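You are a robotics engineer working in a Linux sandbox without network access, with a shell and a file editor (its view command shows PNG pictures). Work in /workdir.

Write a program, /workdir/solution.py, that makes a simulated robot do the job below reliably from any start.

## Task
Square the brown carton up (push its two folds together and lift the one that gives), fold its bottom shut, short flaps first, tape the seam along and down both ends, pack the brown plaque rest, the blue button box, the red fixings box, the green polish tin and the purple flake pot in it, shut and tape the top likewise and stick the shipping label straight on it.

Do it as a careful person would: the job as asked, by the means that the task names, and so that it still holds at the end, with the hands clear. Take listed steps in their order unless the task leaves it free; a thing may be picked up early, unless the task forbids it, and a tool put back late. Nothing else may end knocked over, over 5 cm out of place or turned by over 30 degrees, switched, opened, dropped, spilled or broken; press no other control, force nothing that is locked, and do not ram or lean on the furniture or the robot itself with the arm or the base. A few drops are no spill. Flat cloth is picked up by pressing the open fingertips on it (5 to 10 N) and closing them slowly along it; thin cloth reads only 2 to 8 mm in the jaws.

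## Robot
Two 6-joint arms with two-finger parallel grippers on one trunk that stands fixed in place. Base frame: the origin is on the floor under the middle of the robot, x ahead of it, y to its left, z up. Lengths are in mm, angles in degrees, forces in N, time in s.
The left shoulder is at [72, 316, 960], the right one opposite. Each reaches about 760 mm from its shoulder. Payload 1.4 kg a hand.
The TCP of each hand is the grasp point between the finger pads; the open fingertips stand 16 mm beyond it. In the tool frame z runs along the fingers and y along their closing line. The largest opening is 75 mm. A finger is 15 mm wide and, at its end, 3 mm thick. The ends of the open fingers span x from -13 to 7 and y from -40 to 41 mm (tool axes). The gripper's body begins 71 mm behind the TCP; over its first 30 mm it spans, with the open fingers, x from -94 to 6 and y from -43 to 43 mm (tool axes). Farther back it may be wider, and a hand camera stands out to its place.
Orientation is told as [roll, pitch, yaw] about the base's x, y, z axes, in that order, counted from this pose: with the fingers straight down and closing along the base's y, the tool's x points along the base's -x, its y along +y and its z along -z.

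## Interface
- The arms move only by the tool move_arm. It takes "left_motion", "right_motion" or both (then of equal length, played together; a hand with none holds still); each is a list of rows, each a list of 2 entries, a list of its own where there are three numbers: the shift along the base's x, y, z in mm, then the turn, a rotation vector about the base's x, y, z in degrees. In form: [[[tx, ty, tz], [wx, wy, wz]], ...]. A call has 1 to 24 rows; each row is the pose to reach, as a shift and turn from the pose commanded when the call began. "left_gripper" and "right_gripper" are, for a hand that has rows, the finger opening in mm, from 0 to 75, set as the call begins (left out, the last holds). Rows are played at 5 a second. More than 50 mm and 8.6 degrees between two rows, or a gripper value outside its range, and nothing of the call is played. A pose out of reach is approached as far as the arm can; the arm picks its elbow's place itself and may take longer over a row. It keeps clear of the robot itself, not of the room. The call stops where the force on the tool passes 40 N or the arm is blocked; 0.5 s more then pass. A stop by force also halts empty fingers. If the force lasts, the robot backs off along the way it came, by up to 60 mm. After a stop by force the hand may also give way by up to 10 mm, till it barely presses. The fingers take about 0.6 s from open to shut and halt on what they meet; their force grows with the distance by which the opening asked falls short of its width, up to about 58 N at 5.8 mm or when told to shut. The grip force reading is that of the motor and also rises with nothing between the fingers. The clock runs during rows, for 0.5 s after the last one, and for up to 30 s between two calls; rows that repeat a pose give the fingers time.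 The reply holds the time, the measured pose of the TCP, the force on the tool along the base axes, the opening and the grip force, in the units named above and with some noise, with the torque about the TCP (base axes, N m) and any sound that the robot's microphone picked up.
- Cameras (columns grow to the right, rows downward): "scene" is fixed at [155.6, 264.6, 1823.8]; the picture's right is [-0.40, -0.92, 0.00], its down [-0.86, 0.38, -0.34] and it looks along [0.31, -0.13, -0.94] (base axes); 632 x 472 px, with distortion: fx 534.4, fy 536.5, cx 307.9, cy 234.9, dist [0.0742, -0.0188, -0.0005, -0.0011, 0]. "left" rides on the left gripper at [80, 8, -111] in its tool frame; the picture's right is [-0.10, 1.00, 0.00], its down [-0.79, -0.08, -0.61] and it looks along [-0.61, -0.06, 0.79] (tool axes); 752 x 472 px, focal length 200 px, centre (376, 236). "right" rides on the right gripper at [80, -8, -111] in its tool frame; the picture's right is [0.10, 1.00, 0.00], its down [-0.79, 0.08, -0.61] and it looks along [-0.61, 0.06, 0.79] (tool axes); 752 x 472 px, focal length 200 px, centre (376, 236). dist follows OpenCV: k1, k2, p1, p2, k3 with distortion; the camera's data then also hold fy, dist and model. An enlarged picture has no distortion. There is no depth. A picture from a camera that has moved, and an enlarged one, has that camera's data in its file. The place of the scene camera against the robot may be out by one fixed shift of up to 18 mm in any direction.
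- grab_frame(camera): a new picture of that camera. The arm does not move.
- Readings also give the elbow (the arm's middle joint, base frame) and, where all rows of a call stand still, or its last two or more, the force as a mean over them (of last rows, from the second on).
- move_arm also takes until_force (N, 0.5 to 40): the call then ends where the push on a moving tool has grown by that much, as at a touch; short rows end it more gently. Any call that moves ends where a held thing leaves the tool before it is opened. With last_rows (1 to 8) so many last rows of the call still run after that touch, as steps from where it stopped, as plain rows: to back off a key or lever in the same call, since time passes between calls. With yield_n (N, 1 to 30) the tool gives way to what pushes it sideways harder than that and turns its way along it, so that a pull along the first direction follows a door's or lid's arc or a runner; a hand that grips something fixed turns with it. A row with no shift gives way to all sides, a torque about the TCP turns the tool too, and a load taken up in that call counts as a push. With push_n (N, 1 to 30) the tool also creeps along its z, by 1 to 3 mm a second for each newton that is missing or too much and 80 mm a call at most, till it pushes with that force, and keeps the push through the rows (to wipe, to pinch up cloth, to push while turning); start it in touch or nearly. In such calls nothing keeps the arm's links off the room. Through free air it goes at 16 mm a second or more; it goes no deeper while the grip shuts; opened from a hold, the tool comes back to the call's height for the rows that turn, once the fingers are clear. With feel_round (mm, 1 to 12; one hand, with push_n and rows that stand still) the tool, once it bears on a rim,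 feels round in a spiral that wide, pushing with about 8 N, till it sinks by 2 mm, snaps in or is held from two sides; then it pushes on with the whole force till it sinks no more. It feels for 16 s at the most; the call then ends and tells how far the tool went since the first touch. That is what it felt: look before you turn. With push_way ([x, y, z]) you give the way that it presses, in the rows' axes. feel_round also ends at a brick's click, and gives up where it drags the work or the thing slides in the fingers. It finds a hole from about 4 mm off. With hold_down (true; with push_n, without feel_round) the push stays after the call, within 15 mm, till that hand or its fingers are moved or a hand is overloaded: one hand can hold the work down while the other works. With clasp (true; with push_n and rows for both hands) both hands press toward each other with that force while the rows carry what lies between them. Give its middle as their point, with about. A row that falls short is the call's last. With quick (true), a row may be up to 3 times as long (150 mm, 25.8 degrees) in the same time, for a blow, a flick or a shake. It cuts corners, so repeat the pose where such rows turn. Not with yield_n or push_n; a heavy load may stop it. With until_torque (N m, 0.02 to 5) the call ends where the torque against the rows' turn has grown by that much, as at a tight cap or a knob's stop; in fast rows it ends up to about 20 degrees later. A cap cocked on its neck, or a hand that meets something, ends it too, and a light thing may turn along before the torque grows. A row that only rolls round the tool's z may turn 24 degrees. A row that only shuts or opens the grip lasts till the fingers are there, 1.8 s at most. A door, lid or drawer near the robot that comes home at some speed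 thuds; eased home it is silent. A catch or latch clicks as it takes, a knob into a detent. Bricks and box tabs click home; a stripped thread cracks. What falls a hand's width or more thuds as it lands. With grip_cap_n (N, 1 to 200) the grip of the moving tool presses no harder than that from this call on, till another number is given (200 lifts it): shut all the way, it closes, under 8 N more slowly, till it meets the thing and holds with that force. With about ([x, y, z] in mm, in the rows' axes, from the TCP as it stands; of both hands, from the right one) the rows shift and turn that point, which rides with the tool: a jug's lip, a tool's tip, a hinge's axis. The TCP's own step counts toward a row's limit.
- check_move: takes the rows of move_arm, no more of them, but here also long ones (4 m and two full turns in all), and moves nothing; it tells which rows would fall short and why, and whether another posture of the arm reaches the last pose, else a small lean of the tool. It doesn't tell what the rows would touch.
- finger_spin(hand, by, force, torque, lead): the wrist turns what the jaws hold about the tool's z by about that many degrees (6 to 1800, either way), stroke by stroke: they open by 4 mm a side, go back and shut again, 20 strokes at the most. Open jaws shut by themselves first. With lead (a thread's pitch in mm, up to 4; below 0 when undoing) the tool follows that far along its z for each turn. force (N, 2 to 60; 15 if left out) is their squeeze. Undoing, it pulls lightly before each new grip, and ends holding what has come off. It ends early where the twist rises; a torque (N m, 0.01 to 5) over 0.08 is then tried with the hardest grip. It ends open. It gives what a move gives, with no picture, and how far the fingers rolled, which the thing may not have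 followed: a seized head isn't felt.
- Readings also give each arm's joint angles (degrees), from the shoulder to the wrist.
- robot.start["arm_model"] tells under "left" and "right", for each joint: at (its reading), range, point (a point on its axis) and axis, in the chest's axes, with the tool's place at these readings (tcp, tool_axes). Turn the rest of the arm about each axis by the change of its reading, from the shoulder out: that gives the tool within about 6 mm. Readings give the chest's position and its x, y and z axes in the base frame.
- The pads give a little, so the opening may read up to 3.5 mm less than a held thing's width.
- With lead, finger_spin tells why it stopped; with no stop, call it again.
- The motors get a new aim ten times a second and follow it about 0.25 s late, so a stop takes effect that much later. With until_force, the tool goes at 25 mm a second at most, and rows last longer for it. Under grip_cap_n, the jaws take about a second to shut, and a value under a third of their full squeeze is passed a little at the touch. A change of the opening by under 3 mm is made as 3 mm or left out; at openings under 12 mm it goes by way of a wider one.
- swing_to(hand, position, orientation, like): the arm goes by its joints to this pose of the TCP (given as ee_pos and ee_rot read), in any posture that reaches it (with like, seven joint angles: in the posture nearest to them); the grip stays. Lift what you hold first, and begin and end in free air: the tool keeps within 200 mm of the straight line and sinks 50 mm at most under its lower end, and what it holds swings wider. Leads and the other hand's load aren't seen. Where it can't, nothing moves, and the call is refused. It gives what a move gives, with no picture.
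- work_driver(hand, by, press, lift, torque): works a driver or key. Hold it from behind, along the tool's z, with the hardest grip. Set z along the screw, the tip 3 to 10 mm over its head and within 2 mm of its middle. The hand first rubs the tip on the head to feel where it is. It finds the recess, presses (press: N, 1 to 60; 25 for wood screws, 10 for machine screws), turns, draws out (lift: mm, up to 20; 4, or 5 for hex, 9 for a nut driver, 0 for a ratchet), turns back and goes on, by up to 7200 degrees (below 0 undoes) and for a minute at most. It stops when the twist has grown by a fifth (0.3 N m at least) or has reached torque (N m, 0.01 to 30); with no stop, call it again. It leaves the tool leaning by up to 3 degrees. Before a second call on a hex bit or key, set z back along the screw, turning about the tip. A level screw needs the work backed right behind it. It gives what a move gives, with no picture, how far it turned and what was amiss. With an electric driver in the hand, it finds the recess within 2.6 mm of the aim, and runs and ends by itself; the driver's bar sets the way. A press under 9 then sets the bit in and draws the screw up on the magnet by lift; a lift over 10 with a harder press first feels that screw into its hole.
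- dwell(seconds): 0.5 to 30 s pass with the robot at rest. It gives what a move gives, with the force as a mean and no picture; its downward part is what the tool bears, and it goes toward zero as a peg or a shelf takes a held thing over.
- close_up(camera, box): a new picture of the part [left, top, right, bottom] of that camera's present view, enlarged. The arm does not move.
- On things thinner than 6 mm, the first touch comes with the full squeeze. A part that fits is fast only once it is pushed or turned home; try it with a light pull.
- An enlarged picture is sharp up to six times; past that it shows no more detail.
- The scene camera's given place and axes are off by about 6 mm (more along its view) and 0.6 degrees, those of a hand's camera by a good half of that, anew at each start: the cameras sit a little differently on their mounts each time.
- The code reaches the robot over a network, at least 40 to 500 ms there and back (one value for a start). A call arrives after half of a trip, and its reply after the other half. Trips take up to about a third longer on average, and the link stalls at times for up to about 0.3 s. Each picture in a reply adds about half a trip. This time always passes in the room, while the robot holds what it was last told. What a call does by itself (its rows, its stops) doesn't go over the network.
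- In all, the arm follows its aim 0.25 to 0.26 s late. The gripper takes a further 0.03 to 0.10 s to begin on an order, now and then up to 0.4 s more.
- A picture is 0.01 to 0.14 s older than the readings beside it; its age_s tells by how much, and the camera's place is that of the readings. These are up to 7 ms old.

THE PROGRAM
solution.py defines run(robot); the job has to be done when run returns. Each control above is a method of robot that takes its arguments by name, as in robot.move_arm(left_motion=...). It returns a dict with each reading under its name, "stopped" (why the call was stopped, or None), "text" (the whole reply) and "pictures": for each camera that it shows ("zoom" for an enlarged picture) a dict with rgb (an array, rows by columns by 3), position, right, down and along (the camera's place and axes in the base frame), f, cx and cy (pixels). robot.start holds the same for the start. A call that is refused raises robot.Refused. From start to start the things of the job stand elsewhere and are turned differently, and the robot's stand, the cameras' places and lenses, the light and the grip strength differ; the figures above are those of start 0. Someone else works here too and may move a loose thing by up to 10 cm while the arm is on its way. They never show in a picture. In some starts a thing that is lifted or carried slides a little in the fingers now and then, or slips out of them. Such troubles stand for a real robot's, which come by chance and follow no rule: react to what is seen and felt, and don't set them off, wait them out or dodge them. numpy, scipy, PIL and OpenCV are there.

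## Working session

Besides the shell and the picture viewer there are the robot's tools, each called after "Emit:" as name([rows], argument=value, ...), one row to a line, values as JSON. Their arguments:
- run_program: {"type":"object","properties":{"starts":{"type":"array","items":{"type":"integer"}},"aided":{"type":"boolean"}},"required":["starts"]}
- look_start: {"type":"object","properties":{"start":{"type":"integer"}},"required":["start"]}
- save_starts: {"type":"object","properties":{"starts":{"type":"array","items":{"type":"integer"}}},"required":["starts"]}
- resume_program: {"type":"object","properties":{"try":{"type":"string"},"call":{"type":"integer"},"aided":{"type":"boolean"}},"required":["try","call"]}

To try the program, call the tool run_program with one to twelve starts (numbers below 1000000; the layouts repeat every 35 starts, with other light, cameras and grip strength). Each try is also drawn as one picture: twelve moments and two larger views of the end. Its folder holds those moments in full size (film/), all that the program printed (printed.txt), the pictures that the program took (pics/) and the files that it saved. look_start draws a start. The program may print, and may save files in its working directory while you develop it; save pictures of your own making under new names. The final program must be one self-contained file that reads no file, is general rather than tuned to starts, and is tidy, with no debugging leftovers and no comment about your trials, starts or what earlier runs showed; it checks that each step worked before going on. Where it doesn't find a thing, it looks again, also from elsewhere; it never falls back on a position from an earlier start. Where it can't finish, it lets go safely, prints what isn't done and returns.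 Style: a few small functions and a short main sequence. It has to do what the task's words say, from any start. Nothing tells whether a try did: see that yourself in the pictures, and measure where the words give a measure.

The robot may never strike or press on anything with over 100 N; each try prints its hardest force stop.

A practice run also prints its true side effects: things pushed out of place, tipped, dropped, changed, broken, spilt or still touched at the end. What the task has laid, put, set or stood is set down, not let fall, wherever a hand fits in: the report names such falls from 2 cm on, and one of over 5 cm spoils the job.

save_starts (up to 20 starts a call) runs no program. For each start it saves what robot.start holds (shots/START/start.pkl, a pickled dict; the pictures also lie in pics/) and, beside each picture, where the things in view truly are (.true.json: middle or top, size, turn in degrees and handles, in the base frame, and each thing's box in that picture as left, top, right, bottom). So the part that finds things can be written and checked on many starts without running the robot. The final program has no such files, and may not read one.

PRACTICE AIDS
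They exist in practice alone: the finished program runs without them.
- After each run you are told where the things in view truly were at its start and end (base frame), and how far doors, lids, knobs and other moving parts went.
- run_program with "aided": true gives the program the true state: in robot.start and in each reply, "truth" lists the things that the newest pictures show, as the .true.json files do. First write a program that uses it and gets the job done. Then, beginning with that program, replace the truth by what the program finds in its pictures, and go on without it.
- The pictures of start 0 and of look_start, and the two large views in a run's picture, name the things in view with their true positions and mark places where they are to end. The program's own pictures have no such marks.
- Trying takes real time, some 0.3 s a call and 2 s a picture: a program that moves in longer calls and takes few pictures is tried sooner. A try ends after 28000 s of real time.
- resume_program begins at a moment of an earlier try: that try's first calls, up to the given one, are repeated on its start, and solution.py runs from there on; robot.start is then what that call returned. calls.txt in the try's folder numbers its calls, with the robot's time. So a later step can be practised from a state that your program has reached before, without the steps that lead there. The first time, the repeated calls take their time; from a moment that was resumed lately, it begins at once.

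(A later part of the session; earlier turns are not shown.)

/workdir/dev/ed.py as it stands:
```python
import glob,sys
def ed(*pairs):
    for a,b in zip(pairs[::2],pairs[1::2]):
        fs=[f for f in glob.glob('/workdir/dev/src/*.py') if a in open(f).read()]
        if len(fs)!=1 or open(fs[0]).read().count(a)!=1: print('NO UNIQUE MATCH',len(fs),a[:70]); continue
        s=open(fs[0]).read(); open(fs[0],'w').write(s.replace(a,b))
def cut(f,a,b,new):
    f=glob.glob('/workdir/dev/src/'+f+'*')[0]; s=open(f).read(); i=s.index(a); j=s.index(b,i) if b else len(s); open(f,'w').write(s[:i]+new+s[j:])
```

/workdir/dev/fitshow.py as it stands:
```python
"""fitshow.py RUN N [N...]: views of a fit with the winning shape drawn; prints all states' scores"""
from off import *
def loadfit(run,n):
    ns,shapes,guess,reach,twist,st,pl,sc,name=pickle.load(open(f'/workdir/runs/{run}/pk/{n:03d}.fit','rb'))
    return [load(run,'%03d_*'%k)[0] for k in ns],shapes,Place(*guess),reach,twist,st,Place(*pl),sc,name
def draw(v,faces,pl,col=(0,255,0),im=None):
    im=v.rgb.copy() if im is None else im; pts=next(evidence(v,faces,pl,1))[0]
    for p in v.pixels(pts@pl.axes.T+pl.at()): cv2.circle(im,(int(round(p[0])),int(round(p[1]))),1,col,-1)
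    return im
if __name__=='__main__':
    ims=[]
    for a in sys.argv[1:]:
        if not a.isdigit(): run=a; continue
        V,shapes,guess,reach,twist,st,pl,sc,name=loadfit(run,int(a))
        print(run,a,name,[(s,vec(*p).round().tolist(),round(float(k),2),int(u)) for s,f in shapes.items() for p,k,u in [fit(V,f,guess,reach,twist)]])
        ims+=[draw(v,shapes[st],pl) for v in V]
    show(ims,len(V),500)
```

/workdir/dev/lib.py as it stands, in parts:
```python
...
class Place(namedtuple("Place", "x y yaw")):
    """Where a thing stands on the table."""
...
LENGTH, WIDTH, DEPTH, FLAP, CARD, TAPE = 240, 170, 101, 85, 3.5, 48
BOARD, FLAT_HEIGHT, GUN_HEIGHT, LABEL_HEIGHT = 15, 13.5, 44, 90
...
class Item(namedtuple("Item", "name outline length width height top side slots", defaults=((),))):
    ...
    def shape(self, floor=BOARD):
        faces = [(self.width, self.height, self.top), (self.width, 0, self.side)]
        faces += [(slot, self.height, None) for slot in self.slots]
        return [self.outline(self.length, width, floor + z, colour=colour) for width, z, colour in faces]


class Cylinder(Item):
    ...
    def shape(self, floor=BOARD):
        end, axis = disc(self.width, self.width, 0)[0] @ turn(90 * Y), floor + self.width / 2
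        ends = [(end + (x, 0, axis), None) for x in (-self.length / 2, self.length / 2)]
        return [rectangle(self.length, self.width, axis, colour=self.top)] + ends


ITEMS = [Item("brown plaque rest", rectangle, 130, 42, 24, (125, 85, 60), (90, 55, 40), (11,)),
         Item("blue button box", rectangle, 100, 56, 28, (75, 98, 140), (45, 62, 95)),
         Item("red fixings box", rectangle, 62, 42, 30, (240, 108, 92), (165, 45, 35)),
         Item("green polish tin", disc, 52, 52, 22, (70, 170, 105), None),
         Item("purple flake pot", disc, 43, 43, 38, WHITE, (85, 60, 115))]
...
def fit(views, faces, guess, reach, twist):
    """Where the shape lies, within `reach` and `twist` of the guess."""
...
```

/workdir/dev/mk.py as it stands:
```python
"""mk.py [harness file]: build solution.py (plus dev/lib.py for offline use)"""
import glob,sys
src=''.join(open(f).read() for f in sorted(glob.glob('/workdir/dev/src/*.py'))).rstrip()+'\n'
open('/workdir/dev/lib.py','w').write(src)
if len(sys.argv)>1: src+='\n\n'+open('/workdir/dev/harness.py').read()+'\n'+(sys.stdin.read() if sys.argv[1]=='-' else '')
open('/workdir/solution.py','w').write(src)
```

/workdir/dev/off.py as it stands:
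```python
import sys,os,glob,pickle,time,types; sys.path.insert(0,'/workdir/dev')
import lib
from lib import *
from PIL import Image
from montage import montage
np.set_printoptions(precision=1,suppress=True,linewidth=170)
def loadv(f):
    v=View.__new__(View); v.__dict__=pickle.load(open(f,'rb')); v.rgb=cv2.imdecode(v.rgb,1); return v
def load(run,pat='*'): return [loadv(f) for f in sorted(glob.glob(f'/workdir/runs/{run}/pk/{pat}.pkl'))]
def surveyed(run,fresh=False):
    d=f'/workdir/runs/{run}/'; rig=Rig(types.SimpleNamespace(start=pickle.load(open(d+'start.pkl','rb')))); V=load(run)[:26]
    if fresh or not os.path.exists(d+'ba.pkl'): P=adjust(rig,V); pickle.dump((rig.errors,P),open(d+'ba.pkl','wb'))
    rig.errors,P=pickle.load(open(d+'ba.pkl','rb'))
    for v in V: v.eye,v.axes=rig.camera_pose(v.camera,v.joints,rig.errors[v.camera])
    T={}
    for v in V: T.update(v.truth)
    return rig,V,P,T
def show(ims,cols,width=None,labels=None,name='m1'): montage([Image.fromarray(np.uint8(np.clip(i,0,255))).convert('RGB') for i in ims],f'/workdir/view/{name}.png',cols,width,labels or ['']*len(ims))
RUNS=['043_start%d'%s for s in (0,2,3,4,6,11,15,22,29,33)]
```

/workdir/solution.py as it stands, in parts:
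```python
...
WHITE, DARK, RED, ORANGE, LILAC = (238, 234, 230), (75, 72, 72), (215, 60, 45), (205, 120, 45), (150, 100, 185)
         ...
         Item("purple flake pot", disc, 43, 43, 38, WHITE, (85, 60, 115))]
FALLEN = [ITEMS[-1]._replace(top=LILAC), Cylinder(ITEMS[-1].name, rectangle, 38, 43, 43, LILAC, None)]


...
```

View /workdir/view/m1.png

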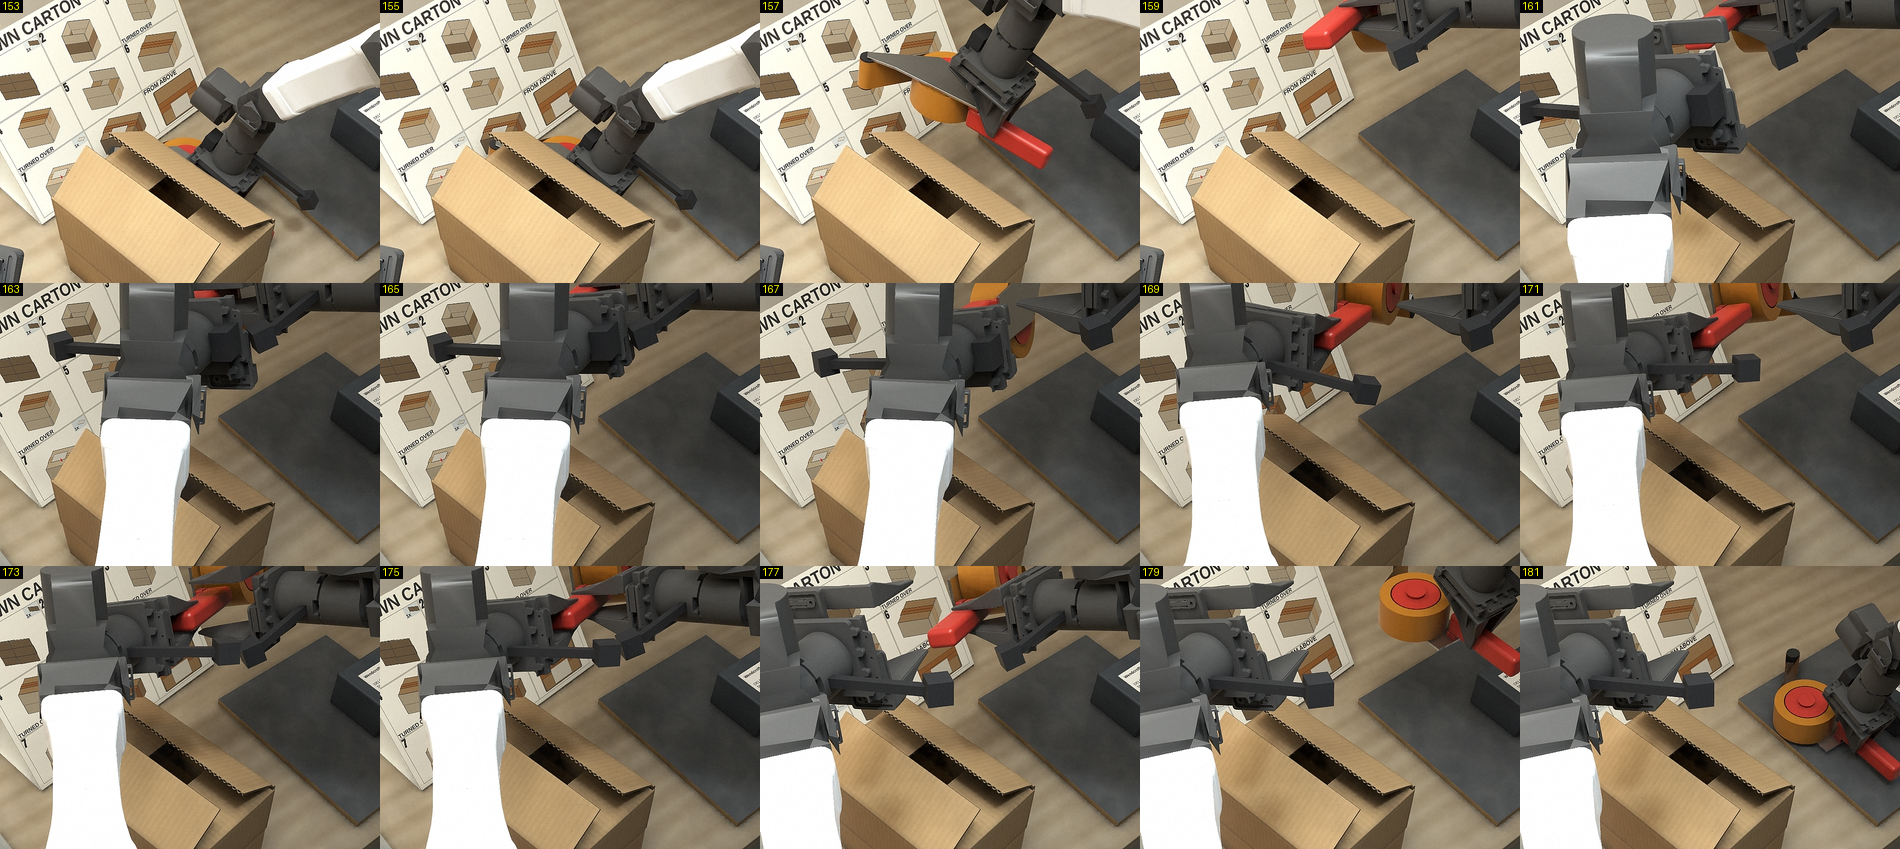

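```bash
cd /workdir/dev; cat > side.py <<'E'
from fitshow import *
from multiprocessing import Pool
def job(f):
    run=f.split('/')[3]; n=int(f.split('/')[-1][:-4])
    ns,shapes,guess,reach,twist,st,pl,sc,name=pickle.load(open(f,'rb'))
    it=[i for i in ITEMS[:3] if i.name==name]
    if not it or reach not in(60,200): return
    it=it[0]; V=loadfit(run,n)[0]; fl=2*CARD if reach==60 else BOARD/2
    a=fit(V,it.shape(fl),Place(*guess),reach,twist); b=fit(V,it._replace(width=it.height,height=it.width,slots=()).shape(fl),Place(*guess),reach,twist)
    return name,reach,round(float(a.score),2),round(float(b.score),2),run,n
if __name__=='__main__':
    R=[r for r in Pool(6).map(job,sorted(glob.glob('/workdir/runs/099_*/pk/*.fit')),4) if r]
    for nm in sorted({r[0] for r in R}): print(nm,[r[1:4] if r[1]==200 else r[2:4] for r in R if r[0]==nm])
E
OMP_NUM_THREADS=1 timeout 500 python side.py; nproc
```

```text
blue button box [(200, 1.38, 0.36), (0.77, 0.33), (200, 1.27, 0.63), (1.25, 0.49), (200, 1.09, 0.45), (0.73, 0.34), (200, 0.97, 0.29), (0.69, 0.31), (200, 1.41, 0.3), (0.94, 0.44), (200, 1.35, 0.16), (0.71, 0.39), (200, 1.49, 0.41), (0.82, 0.46), (200, 1.61, 0.57), (1.04, 0.59), (200, 1.41, 0.39), (0.85, 0.56), (200, 1.54, 0.46), (1.22, 0.42)]
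brown plaque rest [(200, 1.5, 1.0), (0.79, 0.67), (200, 1.4, 1.04), (0.62, 0.67), (200, 1.33, 1.1), (0.91, 0.73), (200, 1.59, 0.93), (1.13, 0.83), (200, 1.33, 0.76), (0.76, 0.53), (200, 1.38, 0.74), (0.67, 0.52), (200, 1.36, 0.75), (0.82, 0.7), (200, 1.43, 0.71), (0.86, 0.69), (200, 1.29, 0.7), (0.95, 0.72), (200, 1.12, 0.79), (0.64, 0.55), (200, 1.18, 0.8), (0.74, 0.72), (200, 1.53, 0.85), (1.0, 0.72), (200, 1.01, 0.53), (0.72, 0.68)]
red fixings box [(200, 1.38, 0.51), (0.91, 0.27), (200, 1.3, 0.51), (0.93, 0.28), (200, 1.41, 0.77), (0.94, 0.48), (200, 1.33, 0.52), (0.92, 0.32), (200, 1.42, 0.4), (1.04, 0.22), (200, 1.28, 0.41), (1.12, 0.24), (200, 1.34, 0.41), (0.0, 0.0), (200, 1.34, 0.48), (0.75, 0.2), (200, 1.34, 0.61), (0.84, 0.17), (200, 1.34, 0.72), (0.0, 0.0), (200, 1.31, 0.74), (0.8, 0.17), (200, 1.45, 0.58), (0.78, 0.19), (200, 1.27, 0.4), (1.04, 0.21)]
2
```

```bash
cd /workdir/dev; python - <<'E'
from ed import *
ed('''rectangle, 38, 43, 43, LILAC, None)]
''','''rectangle, 38, 43, 43, LILAC, None),
          *(box._replace(width=box.height, height=box.width, slots=()) for box in ITEMS if box.outline is rectangle)]
''')
E
python mk.py; cd ..; awk 'length>120' solution.py; python -m pyflakes solution.py 2>&1 | head; python -c "import solution; print(len(solution.FALLEN))"; diff dev/solution_102.py solution.py
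```

```text
python3.13: No module named pyflakes
5
421c421
<         for hand in reversed(SIDE):
---
>         def retreat(hand):
426a427,432
>         for side in reversed(SIDE):
>             try:
>                 retreat(side)
>             except Stopped:
>                 retreat(side)
> 
630c636
< ROLL = 39, 10
---
> ROLL, HANDLE = (39, 10), [rectangle(121, 21, 58, -92.5, -18, RED), rectangle(121, 21, 30, -92.5, -18)]
632c638,640
<        disc(24, 24, 69, 142, -47), rectangle(121, 21, 58, -92.5, -18, RED), rectangle(121, 21, 30, -92.5, -18)]
---
>        disc(24, 24, 69, 142, -47), *HANDLE]
> UPTURNED_GUN = [disc(108, 108, 66, 39, -46, ORANGE), disc(108, 108, 18, 39, -46), disc(74, 74, 67, 39, -46, RED),
>                 (vec((-38, -6, 71), (-38, -61, 71), (72, -61, 71), (153, 7, 71), (147, 17, 71)), None), *HANDLE]
662c670,671
< FALLEN = [ITEMS[-1]._replace(top=LILAC), Cylinder(ITEMS[-1].name, rectangle, 38, 43, 43, LILAC, None)]
---
> FALLEN = [ITEMS[-1]._replace(top=LILAC), Cylinder(ITEMS[-1].name, rectangle, 38, 43, 43, LILAC, None),
>           *(box._replace(width=box.height, height=box.width, slots=()) for box in ITEMS if box.outline is rectangle)]
1144c1153
<     return 0 if bench.board.covers(place.moved(*ROLL), 340, 280) else -BOARD
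---
>     return 0 if bench.board.covers(place.moved(ROLL[0], GUN_GRIP[1]), 340, 280) else -BOARD
1148c1157,1160
<     return place.aim(GUN_GRIP + (gun_level(bench, place) + GUN_HEIGHT + up) * Z, GUN_HAND, at=ZERO)
---
>     """The hand over the handle. Beside the board it leans away from the carton."""
>     lean = turn(np.interp(bench.board.local(place.at(*GUN_GRIP))[1], (170, 240), (0, 10)) * X)
>     point = place.at(*GUN_GRIP) + (gun_level(bench, place) + GUN_HEIGHT) * Z
>     return Aim(point + up * lean[:, 2], lean @ place.axes @ GUN_HAND, at=ZERO)
1156c1168
< def approach_gun(rig, bench, place):
---
> def approach_gun(rig, bench, place, shape):
1159c1171
<         return [(corners + gun_level(bench, place) * Z, colour) for corners, colour in GUN]
---
>         return [(corners + gun_level(bench, place) * Z, colour) for corners, colour in shape]
1193c1205
<     place = bench.gun = approach_gun(rig, bench, bench.gun)
---
>     place = bench.gun = approach_gun(rig, bench, bench.gun, GUN)
1203c1215
<         place = approach_gun(rig, bench, bench.gun)
---
>         place = approach_gun(rig, bench, bench.gun, GUN)
1206a1219,1251
> def pick_up_gun(rig, bench):
>     """Looks for the gun that has slipped out and lifts it. Tells whether it is the wrong way up."""
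>     shapes = {False: GUN, True: UPTURNED_GUN}
>     rig.swing(grip=55, rest=2, left=watching("left"), right=bench.gun.aim((-110, 0, 370), pointing(0, 25)))
>     upturned, place = locate(rig, "tape gun", shapes, bench.gun, ["right"], 220, 90)
>     grip_gun(rig, bench, approach_gun(rig, bench, place, shapes[upturned]))
>     lift_gun(rig)
>     return upturned
> 
> 
> def turn_gun_over(rig):
>     """The left hand takes the end of the handle and rolls the gun over, and the right one grips it anew."""
>     def across(away=0):
>         return Aim(meeting, slant @ GUN_HAND, at=away * Z)
> 
>     def from_behind(roll, away=0):
>         return Aim(meeting, slant @ pointing(0, 90) @ turn(roll * Z), at=vec(-3, 0, 50 + away))
> 
>     meeting, slant = vec(495, -125, 430), turn(-64 * Z) @ turn(15 * Y) @ turn(70 * X)
>     rig.swing(right=across())
>     rig.swing(grip=70, left=from_behind(0, 100))
>     rig.move([from_behind(0)], step=15, rest=1)
>     rig.grip("left", 0)
>     if rig.width("left") < 15:
>         raise Stopped("the left hand has missed the tape gun")
>     rig.move(right=[across()] * 4 + [across(80)], grip=60)
>     rig.move([from_behind(-90), from_behind(-180)], rest=2)
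>     rig.move(right=[across(away).shifted(-rig.lag("left")) for away in (80, 0)], step=15, rest=1)
>     if not rig.take("right", rig.load["right"]):
>         raise Stopped("the right hand has missed the tape gun")
>     rig.move([from_behind(-180)] * 4 + [from_behind(-180, 100)], grip=70)
> 
> 
1208c1253,1254
<     """Lays the gun in its place. If it has slipped out, it is looked for and picked up first."""
---
>     """Lays the gun in its place. If it has slipped out, it is picked up and set right first."""
>     upturned = False
1212,1215c1258,1261
<                 rig.swing(grip=55, rest=2, left=watching("left"), right=bench.gun.aim((-110, 0, 370), pointing(0, 25)))
<                 place = locate(rig, "tape gun", {"at rest": GUN}, bench.gun, ["scene", "right"], 220, 90)[1]
<                 grip_gun(rig, bench, approach_gun(rig, bench, place))
<                 lift_gun(rig)
---
>                 upturned = pick_up_gun(rig, bench)
>             if upturned:
>                 turn_gun_over(rig)
>                 upturned = False
```

Emit:
run_program(starts=[188,189,191,192,193,195,196,197,198,199,200,201])

```text
start 188: the program ran to its end; ended at 929 s after 392 calls; force stops 0; side effects: none; picture: runs/105_start188/film.png
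truly, at the start (base frame, mm): brown carton middle [386.0, 10.0, 742.0], turned -91.0 degrees; brown plaque rest middle [408.0, 269.0, 767.0], turned 93.0 degrees; brown carton inside top [341.0, 11.0, 828.0], turned -91.0 degrees; blue button box middle [650.0, 236.0, 769.0], turned 93.0 degrees; red fixings box middle [561.0, 317.0, 770.0], turned 93.0 degrees; green polish tin middle [485.0, 233.0, 766.0], turned 93.0 degrees; purple flake pot middle [563.0, 212.0, 774.0], turned 93.0 degrees; shipping label middle [406.0, -495.0, 830.0], turned -89.0 degrees; brown carton back bottom flap middle [288.0, -158.0, 752.0], turned to 0.0 degrees (shut 90.0, open 0.0); brown carton back wall middle [382.0, -160.0, 752.0], turned to 178.0 degrees (shut 90.0, open 0.0); brown carton front bottom flap middle [292.0, 12.0, 742.0], turned to 0.0 degrees (shut 90.0, open 0.0); brown carton left bottom flap middle [296.0, 47.0, 749.0], turned to 0.0 degrees (shut 90.0, open 0.0); brown carton back top flap middle [476.0, -162.0, 752.0], turned to 0.0 degrees (shut 90.0, open 0.0); brown carton left wall middle [386.0, 45.0, 749.0], turned to 2.0 degrees (shut 90.0, open 0.0); brown carton front top flap middle [479.0, 8.0, 742.0], turned to 0.0 degrees (shut 90.0, open 0.0); order board middle [539.0, 266.0, 747.0], turned 93.0 degrees
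truly, at the end (base frame, mm): brown carton middle [464.0, -135.0, 792.0], turned -172.0 degrees; brown plaque rest middle [491.0, -79.0, 759.0], turned -173.0 degrees; brown carton inside top [452.0, -49.0, 748.0], turned -172.0 degrees; blue button box middle [504.0, -14.0, 761.0], turned -175.0 degrees; red fixings box middle [383.0, -96.0, 762.0], turned -173.0 degrees; green polish tin middle [371.0, -37.0, 758.0], turned -74.0 degrees; purple flake pot middle [427.0, -32.0, 765.0], turned -64.0 degrees; shipping label middle [460.0, -87.0, 845.0], turned -82.0 degrees; red tape gun middle [454.0, -341.0, 784.0], turned -1.0 degrees; brown carton back top flap middle [446.0, -5.0, 843.0], turned to 90.2 degrees (shut 90.0, open 0.0); label feeder middle [433.0, -495.0, 792.0], turned -89.0 degrees; brown carton front top flap middle [458.0, -92.0, 843.0], turned to 90.2 degrees (shut 90.0, open 0.0); brown carton back wall middle [440.0, 38.0, 792.0], turned to 90.2 degrees (shut 90.0, open 0.0); brown carton right top flap middle [374.0, -59.0, 839.0], turned to 90.0 degrees (shut 90.0, open 0.0); packing board middle [451.0, -422.0, 747.0], turned -89.0 degrees; brown carton right wall middle [331.0, -65.0, 792.0], turned to 89.8 degrees (shut 90.0, open 0.0)
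truly, parts that move: brown carton back bottom flap turns from 90 (shut) to 0 (open) degrees: 0 at the start, 0 to 90.3 on the way, 90 at the end; brown carton back wall turns from 90 (shut) to 0 (open) degrees: 178 at the start, 45 to 178 on the way, 90.2 at the end; brown carton front bottom flap turns from 90 (shut) to 0 (open) degrees: 0 at the start, 0 to 90.3 on the way, 90 at the end; brown carton left bottom flap turns from 90 (shut) to 0 (open) degrees: 0 at the start, 0 to 144.7 on the way, 89.7 at the end; brown carton back top flap turns from 90 (shut) to 0 (open) degrees: 0 at the start, -0.2 to 90.3 on the way, 90.2 at the end; brown carton left wall turns from 90 (shut) to 0 (open) degrees: 2 at the start, 2 to 135 on the way, 89.8 at the end; brown carton front top flap turns from 90 (shut) to 0 (open) degrees: 0 at the start, -7.2 to 90.3 on the way, 90.2 at the end; brown carton left top flap turns from 90 (shut) to 0 (open) degrees: 0 at the start, -75.8 to 137.2 on the way, 90 at the end
The carton is packed, taped and labelled.

start 189: the program ran to its end; ended at 966 s after 411 calls; force stops 0; side effects: none; picture: runs/105_start189/film.png
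truly, at the start (base frame, mm): brown carton middle [377.0, -25.0, 742.0], turned -90.0 degrees; brown plaque rest middle [433.0, 152.0, 767.0], turned 172.0 degrees; brown carton inside top [332.0, -25.0, 828.0], turned -90.0 degrees; blue button box middle [513.0, 383.0, 769.0], turned 172.0 degrees; red fixings box middle [416.0, 311.0, 770.0], turned 172.0 degrees; green polish tin middle [483.0, 220.0, 766.0], turned 172.0 degrees; purple flake pot middle [520.0, 293.0, 774.0], turned 172.0 degrees; shipping label middle [353.0, -535.0, 830.0], turned -94.0 degrees; label feeder middle [379.0, -537.0, 792.0], turned -94.0 degrees; red tape gun middle [407.0, -381.0, 784.0], turned -4.0 degrees; packing board middle [403.0, -466.0, 747.0], turned -94.0 degrees; brown carton right bottom flap middle [287.0, -230.0, 745.0], turned to -0.0 degrees (shut 90.0, open 0.0); brown carton right wall middle [377.0, -230.0, 745.0], turned to 2.0 degrees (shut 90.0, open 0.0); brown carton back bottom flap middle [283.0, -195.0, 752.0], turned to 0.0 degrees (shut 90.0, open 0.0); brown carton back wall middle [377.0, -195.0, 752.0], turned to 178.0 degrees (shut 90.0, open 0.0); brown carton back top flap middle [471.0, -195.0, 752.0], turned to 0.0 degrees (shut 90.0, open 0.0)
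truly, at the end (base frame, mm): brown carton middle [492.0, -117.0, 792.0], turned -170.0 degrees; brown plaque rest middle [515.0, -68.0, 759.0], turned 13.0 degrees; brown carton inside top [476.0, -32.0, 748.0], turned -170.0 degrees; green polish tin middle [393.0, -23.0, 758.0], turned 16.0 degrees; purple flake pot middle [450.0, -24.0, 765.0], turned 5.0 degrees; shipping label middle [482.0, -73.0, 845.0], turned -79.0 degrees; red tape gun middle [405.0, -386.0, 784.0], turned -5.0 degrees; brown carton back top flap middle [468.0, 11.0, 843.0], turned to 90.2 degrees (shut 90.0, open 0.0); label feeder middle [379.0, -537.0, 792.0], turned -94.0 degrees; brown carton right top flap middle [399.0, -46.0, 839.0], turned to 90.0 degrees (shut 90.0, open 0.0); brown carton back wall middle [460.0, 54.0, 792.0], turned to 90.0 degrees (shut 90.0, open 0.0); packing board middle [403.0, -466.0, 747.0], turned -94.0 degrees; order board middle [462.0, 279.0, 747.0], turned 172.0 degrees; brown carton right wall middle [356.0, -54.0, 792.0], turned to 90.0 degrees (shut 90.0, open 0.0); brown carton front top flap middle [484.0, -75.0, 843.0], turned to 90.3 degrees (shut 90.0, open 0.0); brown carton left top flap middle [553.0, -17.0, 839.0], turned to 90.0 degrees (shut 90.0, open 0.0)
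truly, parts that move: brown carton right bottom flap turns from 90 (shut) to 0 (open) degrees: -0 at the start, -0 to 144.1 on the way, 89.7 at the end; brown carton right wall turns from 90 (shut) to 0 (open) degrees: 2 at the start, 2 to 135 on the way, 90 at the end; brown carton back bottom flap turns from 90 (shut) to 0 (open) degrees: 0 at the start, -1.5 to 90.3 on the way, 90 at the end; brown carton back wall turns from 90 (shut) to 0 (open) degrees: 178 at the start, 45 to 178 on the way, 90 at the end; brown carton back top flap turns from 90 (shut) to 0 (open) degrees: 0 at the start, 0 to 90.3 on the way, 90.2 at the end; brown carton front top flap turns from 90 (shut) to 0 (open) degrees: 0 at the start, -3.6 to 90.3 on the way, 90.3 at the end; brown carton left wall turns from 90 (shut) to 0 (open) degrees: 2 at the start, 2 to 135 on the way, 90 at the end; brown carton left top flap turns from 90 (shut) to 0 (open) degrees: 0 at the start, -71.7 to 137.2 on the way, 90 at the end
Backing off: stopped in row 5 (left hand): the held thing left the tool; the commanded pose is now the measured one
The carton is packed, taped and labelled.

start 191: the program ran to its end; ended at 892 s after 384 calls; force stops 0; side effects: none; picture: runs/105_start191/film.png
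truly, at the start (base frame, mm): brown carton middle [420.0, 75.0, 742.0], turned -94.0 degrees; brown plaque rest middle [467.0, 515.0, 767.0], turned 34.0 degrees; brown carton inside top [375.0, 78.0, 828.0], turned -94.0 degrees; blue button box middle [564.0, 291.0, 769.0], turned 34.0 degrees; red fixings box middle [587.0, 409.0, 770.0], turned 34.0 degrees; green polish tin middle [476.0, 431.0, 766.0], turned 34.0 degrees; purple flake pot middle [498.0, 353.0, 774.0], turned 34.0 degrees; shipping label middle [344.0, -437.0, 830.0], turned -91.0 degrees; brown carton back bottom flap middle [313.0, -87.0, 752.0], turned to 0.0 degrees (shut 90.0, open 0.0); brown carton right bottom flap middle [314.0, -123.0, 745.0], turned to -0.0 degrees (shut 90.0, open 0.0); brown carton front bottom flap middle [326.0, 82.0, 742.0], turned to 0.0 degrees (shut 90.0, open 0.0); brown carton back wall middle [407.0, -95.0, 752.0], turned to 178.0 degrees (shut 90.0, open 0.0); brown carton left bottom flap middle [333.0, 117.0, 749.0], turned to 0.0 degrees (shut 90.0, open 0.0); brown carton left wall middle [423.0, 110.0, 749.0], turned to 2.0 degrees (shut 90.0, open 0.0); brown carton back top flap middle [500.0, -102.0, 752.0], turned to 0.0 degrees (shut 90.0, open 0.0); brown carton front top flap middle [513.0, 68.0, 742.0], turned to 0.0 degrees (shut 90.0, open 0.0)
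truly, at the end (base frame, mm): brown carton middle [466.0, -139.0, 792.0], turned -170.0 degrees; brown carton inside top [451.0, -53.0, 748.0], turned -170.0 degrees; blue button box middle [503.0, -19.0, 761.0], turned -170.0 degrees; shipping label middle [459.0, -93.0, 845.0], turned -78.0 degrees; red tape gun middle [385.0, -281.0, 784.0], turned -2.0 degrees; brown carton right top flap middle [373.0, -67.0, 839.0], turned to 90.0 degrees (shut 90.0, open 0.0); brown carton front top flap middle [459.0, -96.0, 843.0], turned to 90.2 degrees (shut 90.0, open 0.0); label feeder middle [370.0, -437.0, 792.0], turned -91.0 degrees; brown carton right wall middle [331.0, -75.0, 792.0], turned to 89.8 degrees (shut 90.0, open 0.0); packing board middle [390.0, -365.0, 747.0], turned -91.0 degrees; brown carton back top flap middle [442.0, -10.0, 843.0], turned to 90.2 degrees (shut 90.0, open 0.0); brown carton back wall middle [435.0, 32.0, 792.0], turned to 90.2 degrees (shut 90.0, open 0.0); brown carton left top flap middle [528.0, -39.0, 839.0], turned to 90.0 degrees (shut 90.0, open 0.0); order board middle [531.0, 402.0, 747.0], turned 34.0 degrees; brown carton front bottom flap middle [459.0, -96.0, 742.0], turned to 90.0 degrees (shut 90.0, open 0.0)
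truly, parts that move: brown carton back bottom flap turns from 90 (shut) to 0 (open) degrees: 0 at the start, 0 to 90.3 on the way, 90 at the end; brown carton right bottom flap turns from 90 (shut) to 0 (open) degrees: -0 at the start, -0 to 141.3 on the way, 89.7 at the end; brown carton front bottom flap turns from 90 (shut) to 0 (open) degrees: 0 at the start, 0 to 90.3 on the way, 90 at the end; brown carton back wall turns from 90 (shut) to 0 (open) degrees: 178 at the start, 45 to 178 on the way, 90.2 at the end; brown carton left bottom flap turns from 90 (shut) to 0 (open) degrees: 0 at the start, 0 to 146.7 on the way, 89.7 at the end; brown carton left wall turns from 90 (shut) to 0 (open) degrees: 2 at the start, 2 to 135 on the way, 89.8 at the end; brown carton back top flap turns from 90 (shut) to 0 (open) degrees: 0 at the start, -0.6 to 90.3 on the way, 90.2 at the end; brown carton front top flap turns from 90 (shut) to 0 (open) degrees: 0 at the start, -3.6 to 90.3 on the way, 90.2 at the end
The carton is packed, taped and labelled.

start 192: the program ran to its end; ended at 880 s after 383 calls; force stops 0; side effects: none; picture: runs/105_start192/film.png
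truly, at the start (base frame, mm): brown plaque rest middle [453.0, 349.0, 767.0], turned 97.0 degrees; brown carton inside top [489.0, 95.0, 828.0], turned -94.0 degrees; blue button box middle [696.0, 335.0, 769.0], turned 97.0 degrees; red fixings box middle [601.0, 409.0, 770.0], turned 97.0 degrees; green polish tin middle [532.0, 319.0, 766.0], turned 97.0 degrees; purple flake pot middle [612.0, 304.0, 774.0], turned 97.0 degrees; shipping label middle [449.0, -466.0, 830.0], turned -93.0 degrees; brown carton back bottom flap middle [429.0, -71.0, 752.0], turned to 0.0 degrees (shut 90.0, open 0.0); brown carton right bottom flap middle [430.0, -106.0, 745.0], turned to -0.0 degrees (shut 90.0, open 0.0); brown carton front bottom flap middle [440.0, 98.0, 742.0], turned to 0.0 degrees (shut 90.0, open 0.0); brown carton left bottom flap middle [446.0, 133.0, 749.0], turned to 0.0 degrees (shut 90.0, open 0.0); brown carton back wall middle [522.0, -77.0, 752.0], turned to 178.0 degrees (shut 90.0, open 0.0); brown carton right wall middle [520.0, -112.0, 745.0], turned to 2.0 degrees (shut 90.0, open 0.0); brown carton left wall middle [536.0, 127.0, 749.0], turned to 2.0 degrees (shut 90.0, open 0.0); order board middle [583.0, 356.0, 747.0], turned 97.0 degrees; brown carton back top flap middle [616.0, -83.0, 752.0], turned to 0.0 degrees (shut 90.0, open 0.0)
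truly, at the end (base frame, mm): brown carton middle [468.0, -130.0, 792.0], turned -168.0 degrees; brown carton inside top [450.0, -46.0, 748.0], turned -168.0 degrees; blue button box middle [500.0, -9.0, 761.0], turned -168.0 degrees; purple flake pot middle [420.0, -16.0, 765.0], turned -37.0 degrees; shipping label middle [461.0, -84.0, 845.0], turned -77.0 degrees; brown carton right top flap middle [373.0, -62.0, 839.0], turned to 90.0 degrees (shut 90.0, open 0.0); brown carton front top flap middle [459.0, -88.0, 843.0], turned to 90.2 degrees (shut 90.0, open 0.0); brown carton right wall middle [331.0, -71.0, 792.0], turned to 89.9 degrees (shut 90.0, open 0.0); red tape gun middle [499.0, -313.0, 784.0], turned -6.0 degrees; brown carton back top flap middle [441.0, -3.0, 843.0], turned to 90.2 degrees (shut 90.0, open 0.0); label feeder middle [475.0, -468.0, 792.0], turned -93.0 degrees; brown carton back wall middle [432.0, 40.0, 792.0], turned to 90.1 degrees (shut 90.0, open 0.0); brown carton left top flap middle [527.0, -29.0, 839.0], turned to 90.0 degrees (shut 90.0, open 0.0); packing board middle [498.0, -397.0, 747.0], turned -93.0 degrees; brown carton front bottom flap middle [459.0, -88.0, 742.0], turned to 90.0 degrees (shut 90.0, open 0.0)
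truly, parts that move: brown carton back bottom flap turns from 90 (shut) to 0 (open) degrees: 0 at the start, 0 to 90.5 on the way, 90 at the end; brown carton right bottom flap turns from 90 (shut) to 0 (open) degrees: -0 at the start, -0 to 146.2 on the way, 89.7 at the end; brown carton front bottom flap turns from 90 (shut) to 0 (open) degrees: 0 at the start, 0 to 90.4 on the way, 90 at the end; brown carton left bottom flap turns from 90 (shut) to 0 (open) degrees: 0 at the start, 0 to 143.4 on the way, 89.7 at the end; brown carton back wall turns from 90 (shut) to 0 (open) degrees: 178 at the start, 45 to 178 on the way, 90.1 at the end; brown carton right wall turns from 90 (shut) to 0 (open) degrees: 2 at the start, 2 to 135 on the way, 89.9 at the end; brown carton left wall turns from 90 (shut) to 0 (open) degrees: 2 at the start, 2 to 118.3 on the way, 89.9 at the end; brown carton back top flap turns from 90 (shut) to 0 (open) degrees: 0 at the start, -0.4 to 90.3 on the way, 90.2 at the end
The carton is packed, taped and labelled.

start 193: the program ran to its end; ended at 820 s after 383 calls; force stops 0; side effects: none; picture: runs/105_start193/film.png
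truly, at the start (base frame, mm): brown plaque rest middle [525.0, 314.0, 767.0], turned -174.0 degrees; brown carton inside top [398.0, 134.0, 828.0], turned -103.0 degrees; blue button box middle [544.0, 557.0, 769.0], turned -174.0 degrees; red fixings box middle [468.0, 463.0, 770.0], turned -174.0 degrees; green polish tin middle [557.0, 393.0, 766.0], turned -174.0 degrees; purple flake pot middle [573.0, 472.0, 774.0], turned -174.0 degrees; shipping label middle [402.0, -403.0, 830.0], turned -93.0 degrees; label feeder middle [428.0, -405.0, 792.0], turned -93.0 degrees; packing board middle [450.0, -334.0, 747.0], turned -93.0 degrees; red tape gun middle [453.0, -248.0, 784.0], turned -3.0 degrees; brown carton right wall middle [396.0, -76.0, 745.0], turned to 2.0 degrees (shut 90.0, open 0.0); brown carton right bottom flap middle [308.0, -56.0, 745.0], turned to -0.0 degrees (shut 90.0, open 0.0); brown carton back wall middle [404.0, -42.0, 752.0], turned to 178.0 degrees (shut 90.0, open 0.0); brown carton back bottom flap middle [312.0, -21.0, 752.0], turned to 0.0 degrees (shut 90.0, open 0.0); order board middle [521.0, 444.0, 747.0], turned -174.0 degrees; brown carton back top flap middle [495.0, -63.0, 752.0], turned to 0.0 degrees (shut 90.0, open 0.0)
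truly, at the end (base frame, mm): brown carton middle [486.0, -120.0, 792.0], turned -166.0 degrees; brown plaque rest middle [498.0, -68.0, 759.0], turned 16.0 degrees; brown carton inside top [465.0, -36.0, 748.0], turned -166.0 degrees; shipping label middle [471.0, -75.0, 845.0], turned -76.0 degrees; brown carton right top flap middle [389.0, -55.0, 839.0], turned to 90.0 degrees (shut 90.0, open 0.0); brown carton front top flap middle [476.0, -78.0, 843.0], turned to 90.2 degrees (shut 90.0, open 0.0); red tape gun middle [450.0, -252.0, 784.0], turned -5.0 degrees; brown carton right wall middle [347.0, -65.0, 792.0], turned to 89.8 degrees (shut 90.0, open 0.0); label feeder middle [428.0, -405.0, 792.0], turned -93.0 degrees; brown carton back top flap middle [455.0, 6.0, 843.0], turned to 90.2 degrees (shut 90.0, open 0.0); packing board middle [450.0, -334.0, 747.0], turned -93.0 degrees; brown carton left top flap middle [542.0, -17.0, 839.0], turned to 90.0 degrees (shut 90.0, open 0.0); brown carton back wall middle [444.0, 48.0, 792.0], turned to 90.2 degrees (shut 90.0, open 0.0); brown carton front bottom flap middle [476.0, -78.0, 742.0], turned to 90.0 degrees (shut 90.0, open 0.0); order board middle [521.0, 447.0, 747.0], turned -174.0 degrees
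truly, parts that move: brown carton right wall turns from 90 (shut) to 0 (open) degrees: 2 at the start, 2 to 135 on the way, 89.8 at the end; brown carton right bottom flap turns from 90 (shut) to 0 (open) degrees: -0 at the start, -0 to 144.9 on the way, 89.7 at the end; brown carton back wall turns from 90 (shut) to 0 (open) degrees: 178 at the start, 45 to 178 on the way, 90.2 at the end; brown carton back bottom flap turns from 90 (shut) to 0 (open) degrees: 0 at the start, 0 to 90.3 on the way, 90 at the end; brown carton back top flap turns from 90 (shut) to 0 (open) degrees: 0 at the start, -0.3 to 90.3 on the way, 90.2 at the end; brown carton left wall turns from 90 (shut) to 0 (open) degrees: 2 at the start, 2 to 135 on the way, 89.8 at the end; brown carton left bottom flap turns from 90 (shut) to 0 (open) degrees: 0 at the start, 0 to 144.2 on the way, 89.7 at the end; brown carton left top flap turns from 90 (shut) to 0 (open) degrees: 0 at the start, -75.4 to 137.2 on the way, 90 at the end
The carton is packed, taped and labelled.

start 195: the program ran to its end; ended at 831 s after 384 calls; force stops 0; side effects: none; picture: runs/105_start195/film.png
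truly, at the start (base frame, mm): brown carton middle [439.0, 52.0, 742.0], turned -110.0 degrees; brown plaque rest middle [614.0, 378.0, 767.0], turned -75.0 degrees; brown carton inside top [397.0, 67.0, 828.0], turned -110.0 degrees; blue button box middle [371.0, 358.0, 769.0], turned -75.0 degrees; red fixings box middle [476.0, 299.0, 770.0], turned -75.0 degrees; green polish tin middle [532.0, 397.0, 766.0], turned -75.0 degrees; purple flake pot middle [451.0, 401.0, 774.0], turned -75.0 degrees; shipping label middle [405.0, -478.0, 830.0], turned -94.0 degrees; label feeder middle [431.0, -479.0, 792.0], turned -94.0 degrees; packing board middle [455.0, -409.0, 747.0], turned -94.0 degrees; red tape gun middle [459.0, -324.0, 784.0], turned -4.0 degrees; brown carton right wall middle [369.0, -141.0, 745.0], turned to 2.0 degrees (shut 90.0, open 0.0); brown carton right top flap middle [453.0, -172.0, 745.0], turned to -0.0 degrees (shut 90.0, open 0.0); brown carton right bottom flap middle [284.0, -110.0, 745.0], turned to -0.0 degrees (shut 90.0, open 0.0); brown carton back wall middle [381.0, -108.0, 752.0], turned to 178.0 degrees (shut 90.0, open 0.0); brown carton back top flap middle [469.0, -140.0, 752.0], turned to 0.0 degrees (shut 90.0, open 0.0)
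truly, at the end (base frame, mm): brown carton middle [461.0, -132.0, 792.0], turned -170.0 degrees; brown plaque rest middle [483.0, -77.0, 759.0], turned 11.0 degrees; brown carton inside top [445.0, -47.0, 748.0], turned -170.0 degrees; shipping label middle [452.0, -86.0, 845.0], turned -80.0 degrees; brown carton right top flap middle [367.0, -61.0, 839.0], turned to 90.0 degrees (shut 90.0, open 0.0); brown carton front top flap middle [453.0, -90.0, 843.0], turned to 90.2 degrees (shut 90.0, open 0.0); red tape gun middle [456.0, -324.0, 784.0], turned -6.0 degrees; brown carton right wall middle [325.0, -69.0, 792.0], turned to 89.9 degrees (shut 90.0, open 0.0); label feeder middle [432.0, -479.0, 792.0], turned -94.0 degrees; brown carton back top flap middle [437.0, -4.0, 843.0], turned to 90.2 degrees (shut 90.0, open 0.0); order board middle [486.0, 354.0, 747.0], turned -75.0 degrees; packing board middle [455.0, -409.0, 747.0], turned -94.0 degrees; brown carton back wall middle [429.0, 38.0, 792.0], turned to 90.1 degrees (shut 90.0, open 0.0); brown carton left top flap middle [522.0, -33.0, 839.0], turned to 90.0 degrees (shut 90.0, open 0.0); brown carton front bottom flap middle [453.0, -90.0, 742.0], turned to 90.0 degrees (shut 90.0, open 0.0)
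truly, parts that move: brown carton right wall turns from 90 (shut) to 0 (open) degrees: 2 at the start, 2 to 135 on the way, 89.9 at the end; brown carton right top flap turns from 90 (shut) to 0 (open) degrees: -0 at the start, -74.3 to 135.2 on the way, 90 at the end; brown carton right bottom flap turns from 90 (shut) to 0 (open) degrees: -0 at the start, -0 to 143.4 on the way, 89.7 at the end; brown carton back wall turns from 90 (shut) to 0 (open) degrees: 178 at the start, 45 to 178 on the way, 90.1 at the end; brown carton back top flap turns from 90 (shut) to 0 (open) degrees: 0 at the start, -0.1 to 90.3 on the way, 90.2 at the end; brown carton left bottom flap turns from 90 (shut) to 0 (open) degrees: 0 at the start, 0 to 143.7 on the way, 89.7 at the end; brown carton left wall turns from 90 (shut) to 0 (open) degrees: 2 at the start, 2 to 118.3 on the way, 89.9 at the end; brown carton front bottom flap turns from 90 (shut) to 0 (open) degrees: 0 at the start, 0 to 90.3 on the way, 90 at the end
The carton is packed, taped and labelled.

start 196: the program ran to its end; ended at 927 s after 390 calls; force stops 0; side effects: none; picture: runs/105_start196/film.png
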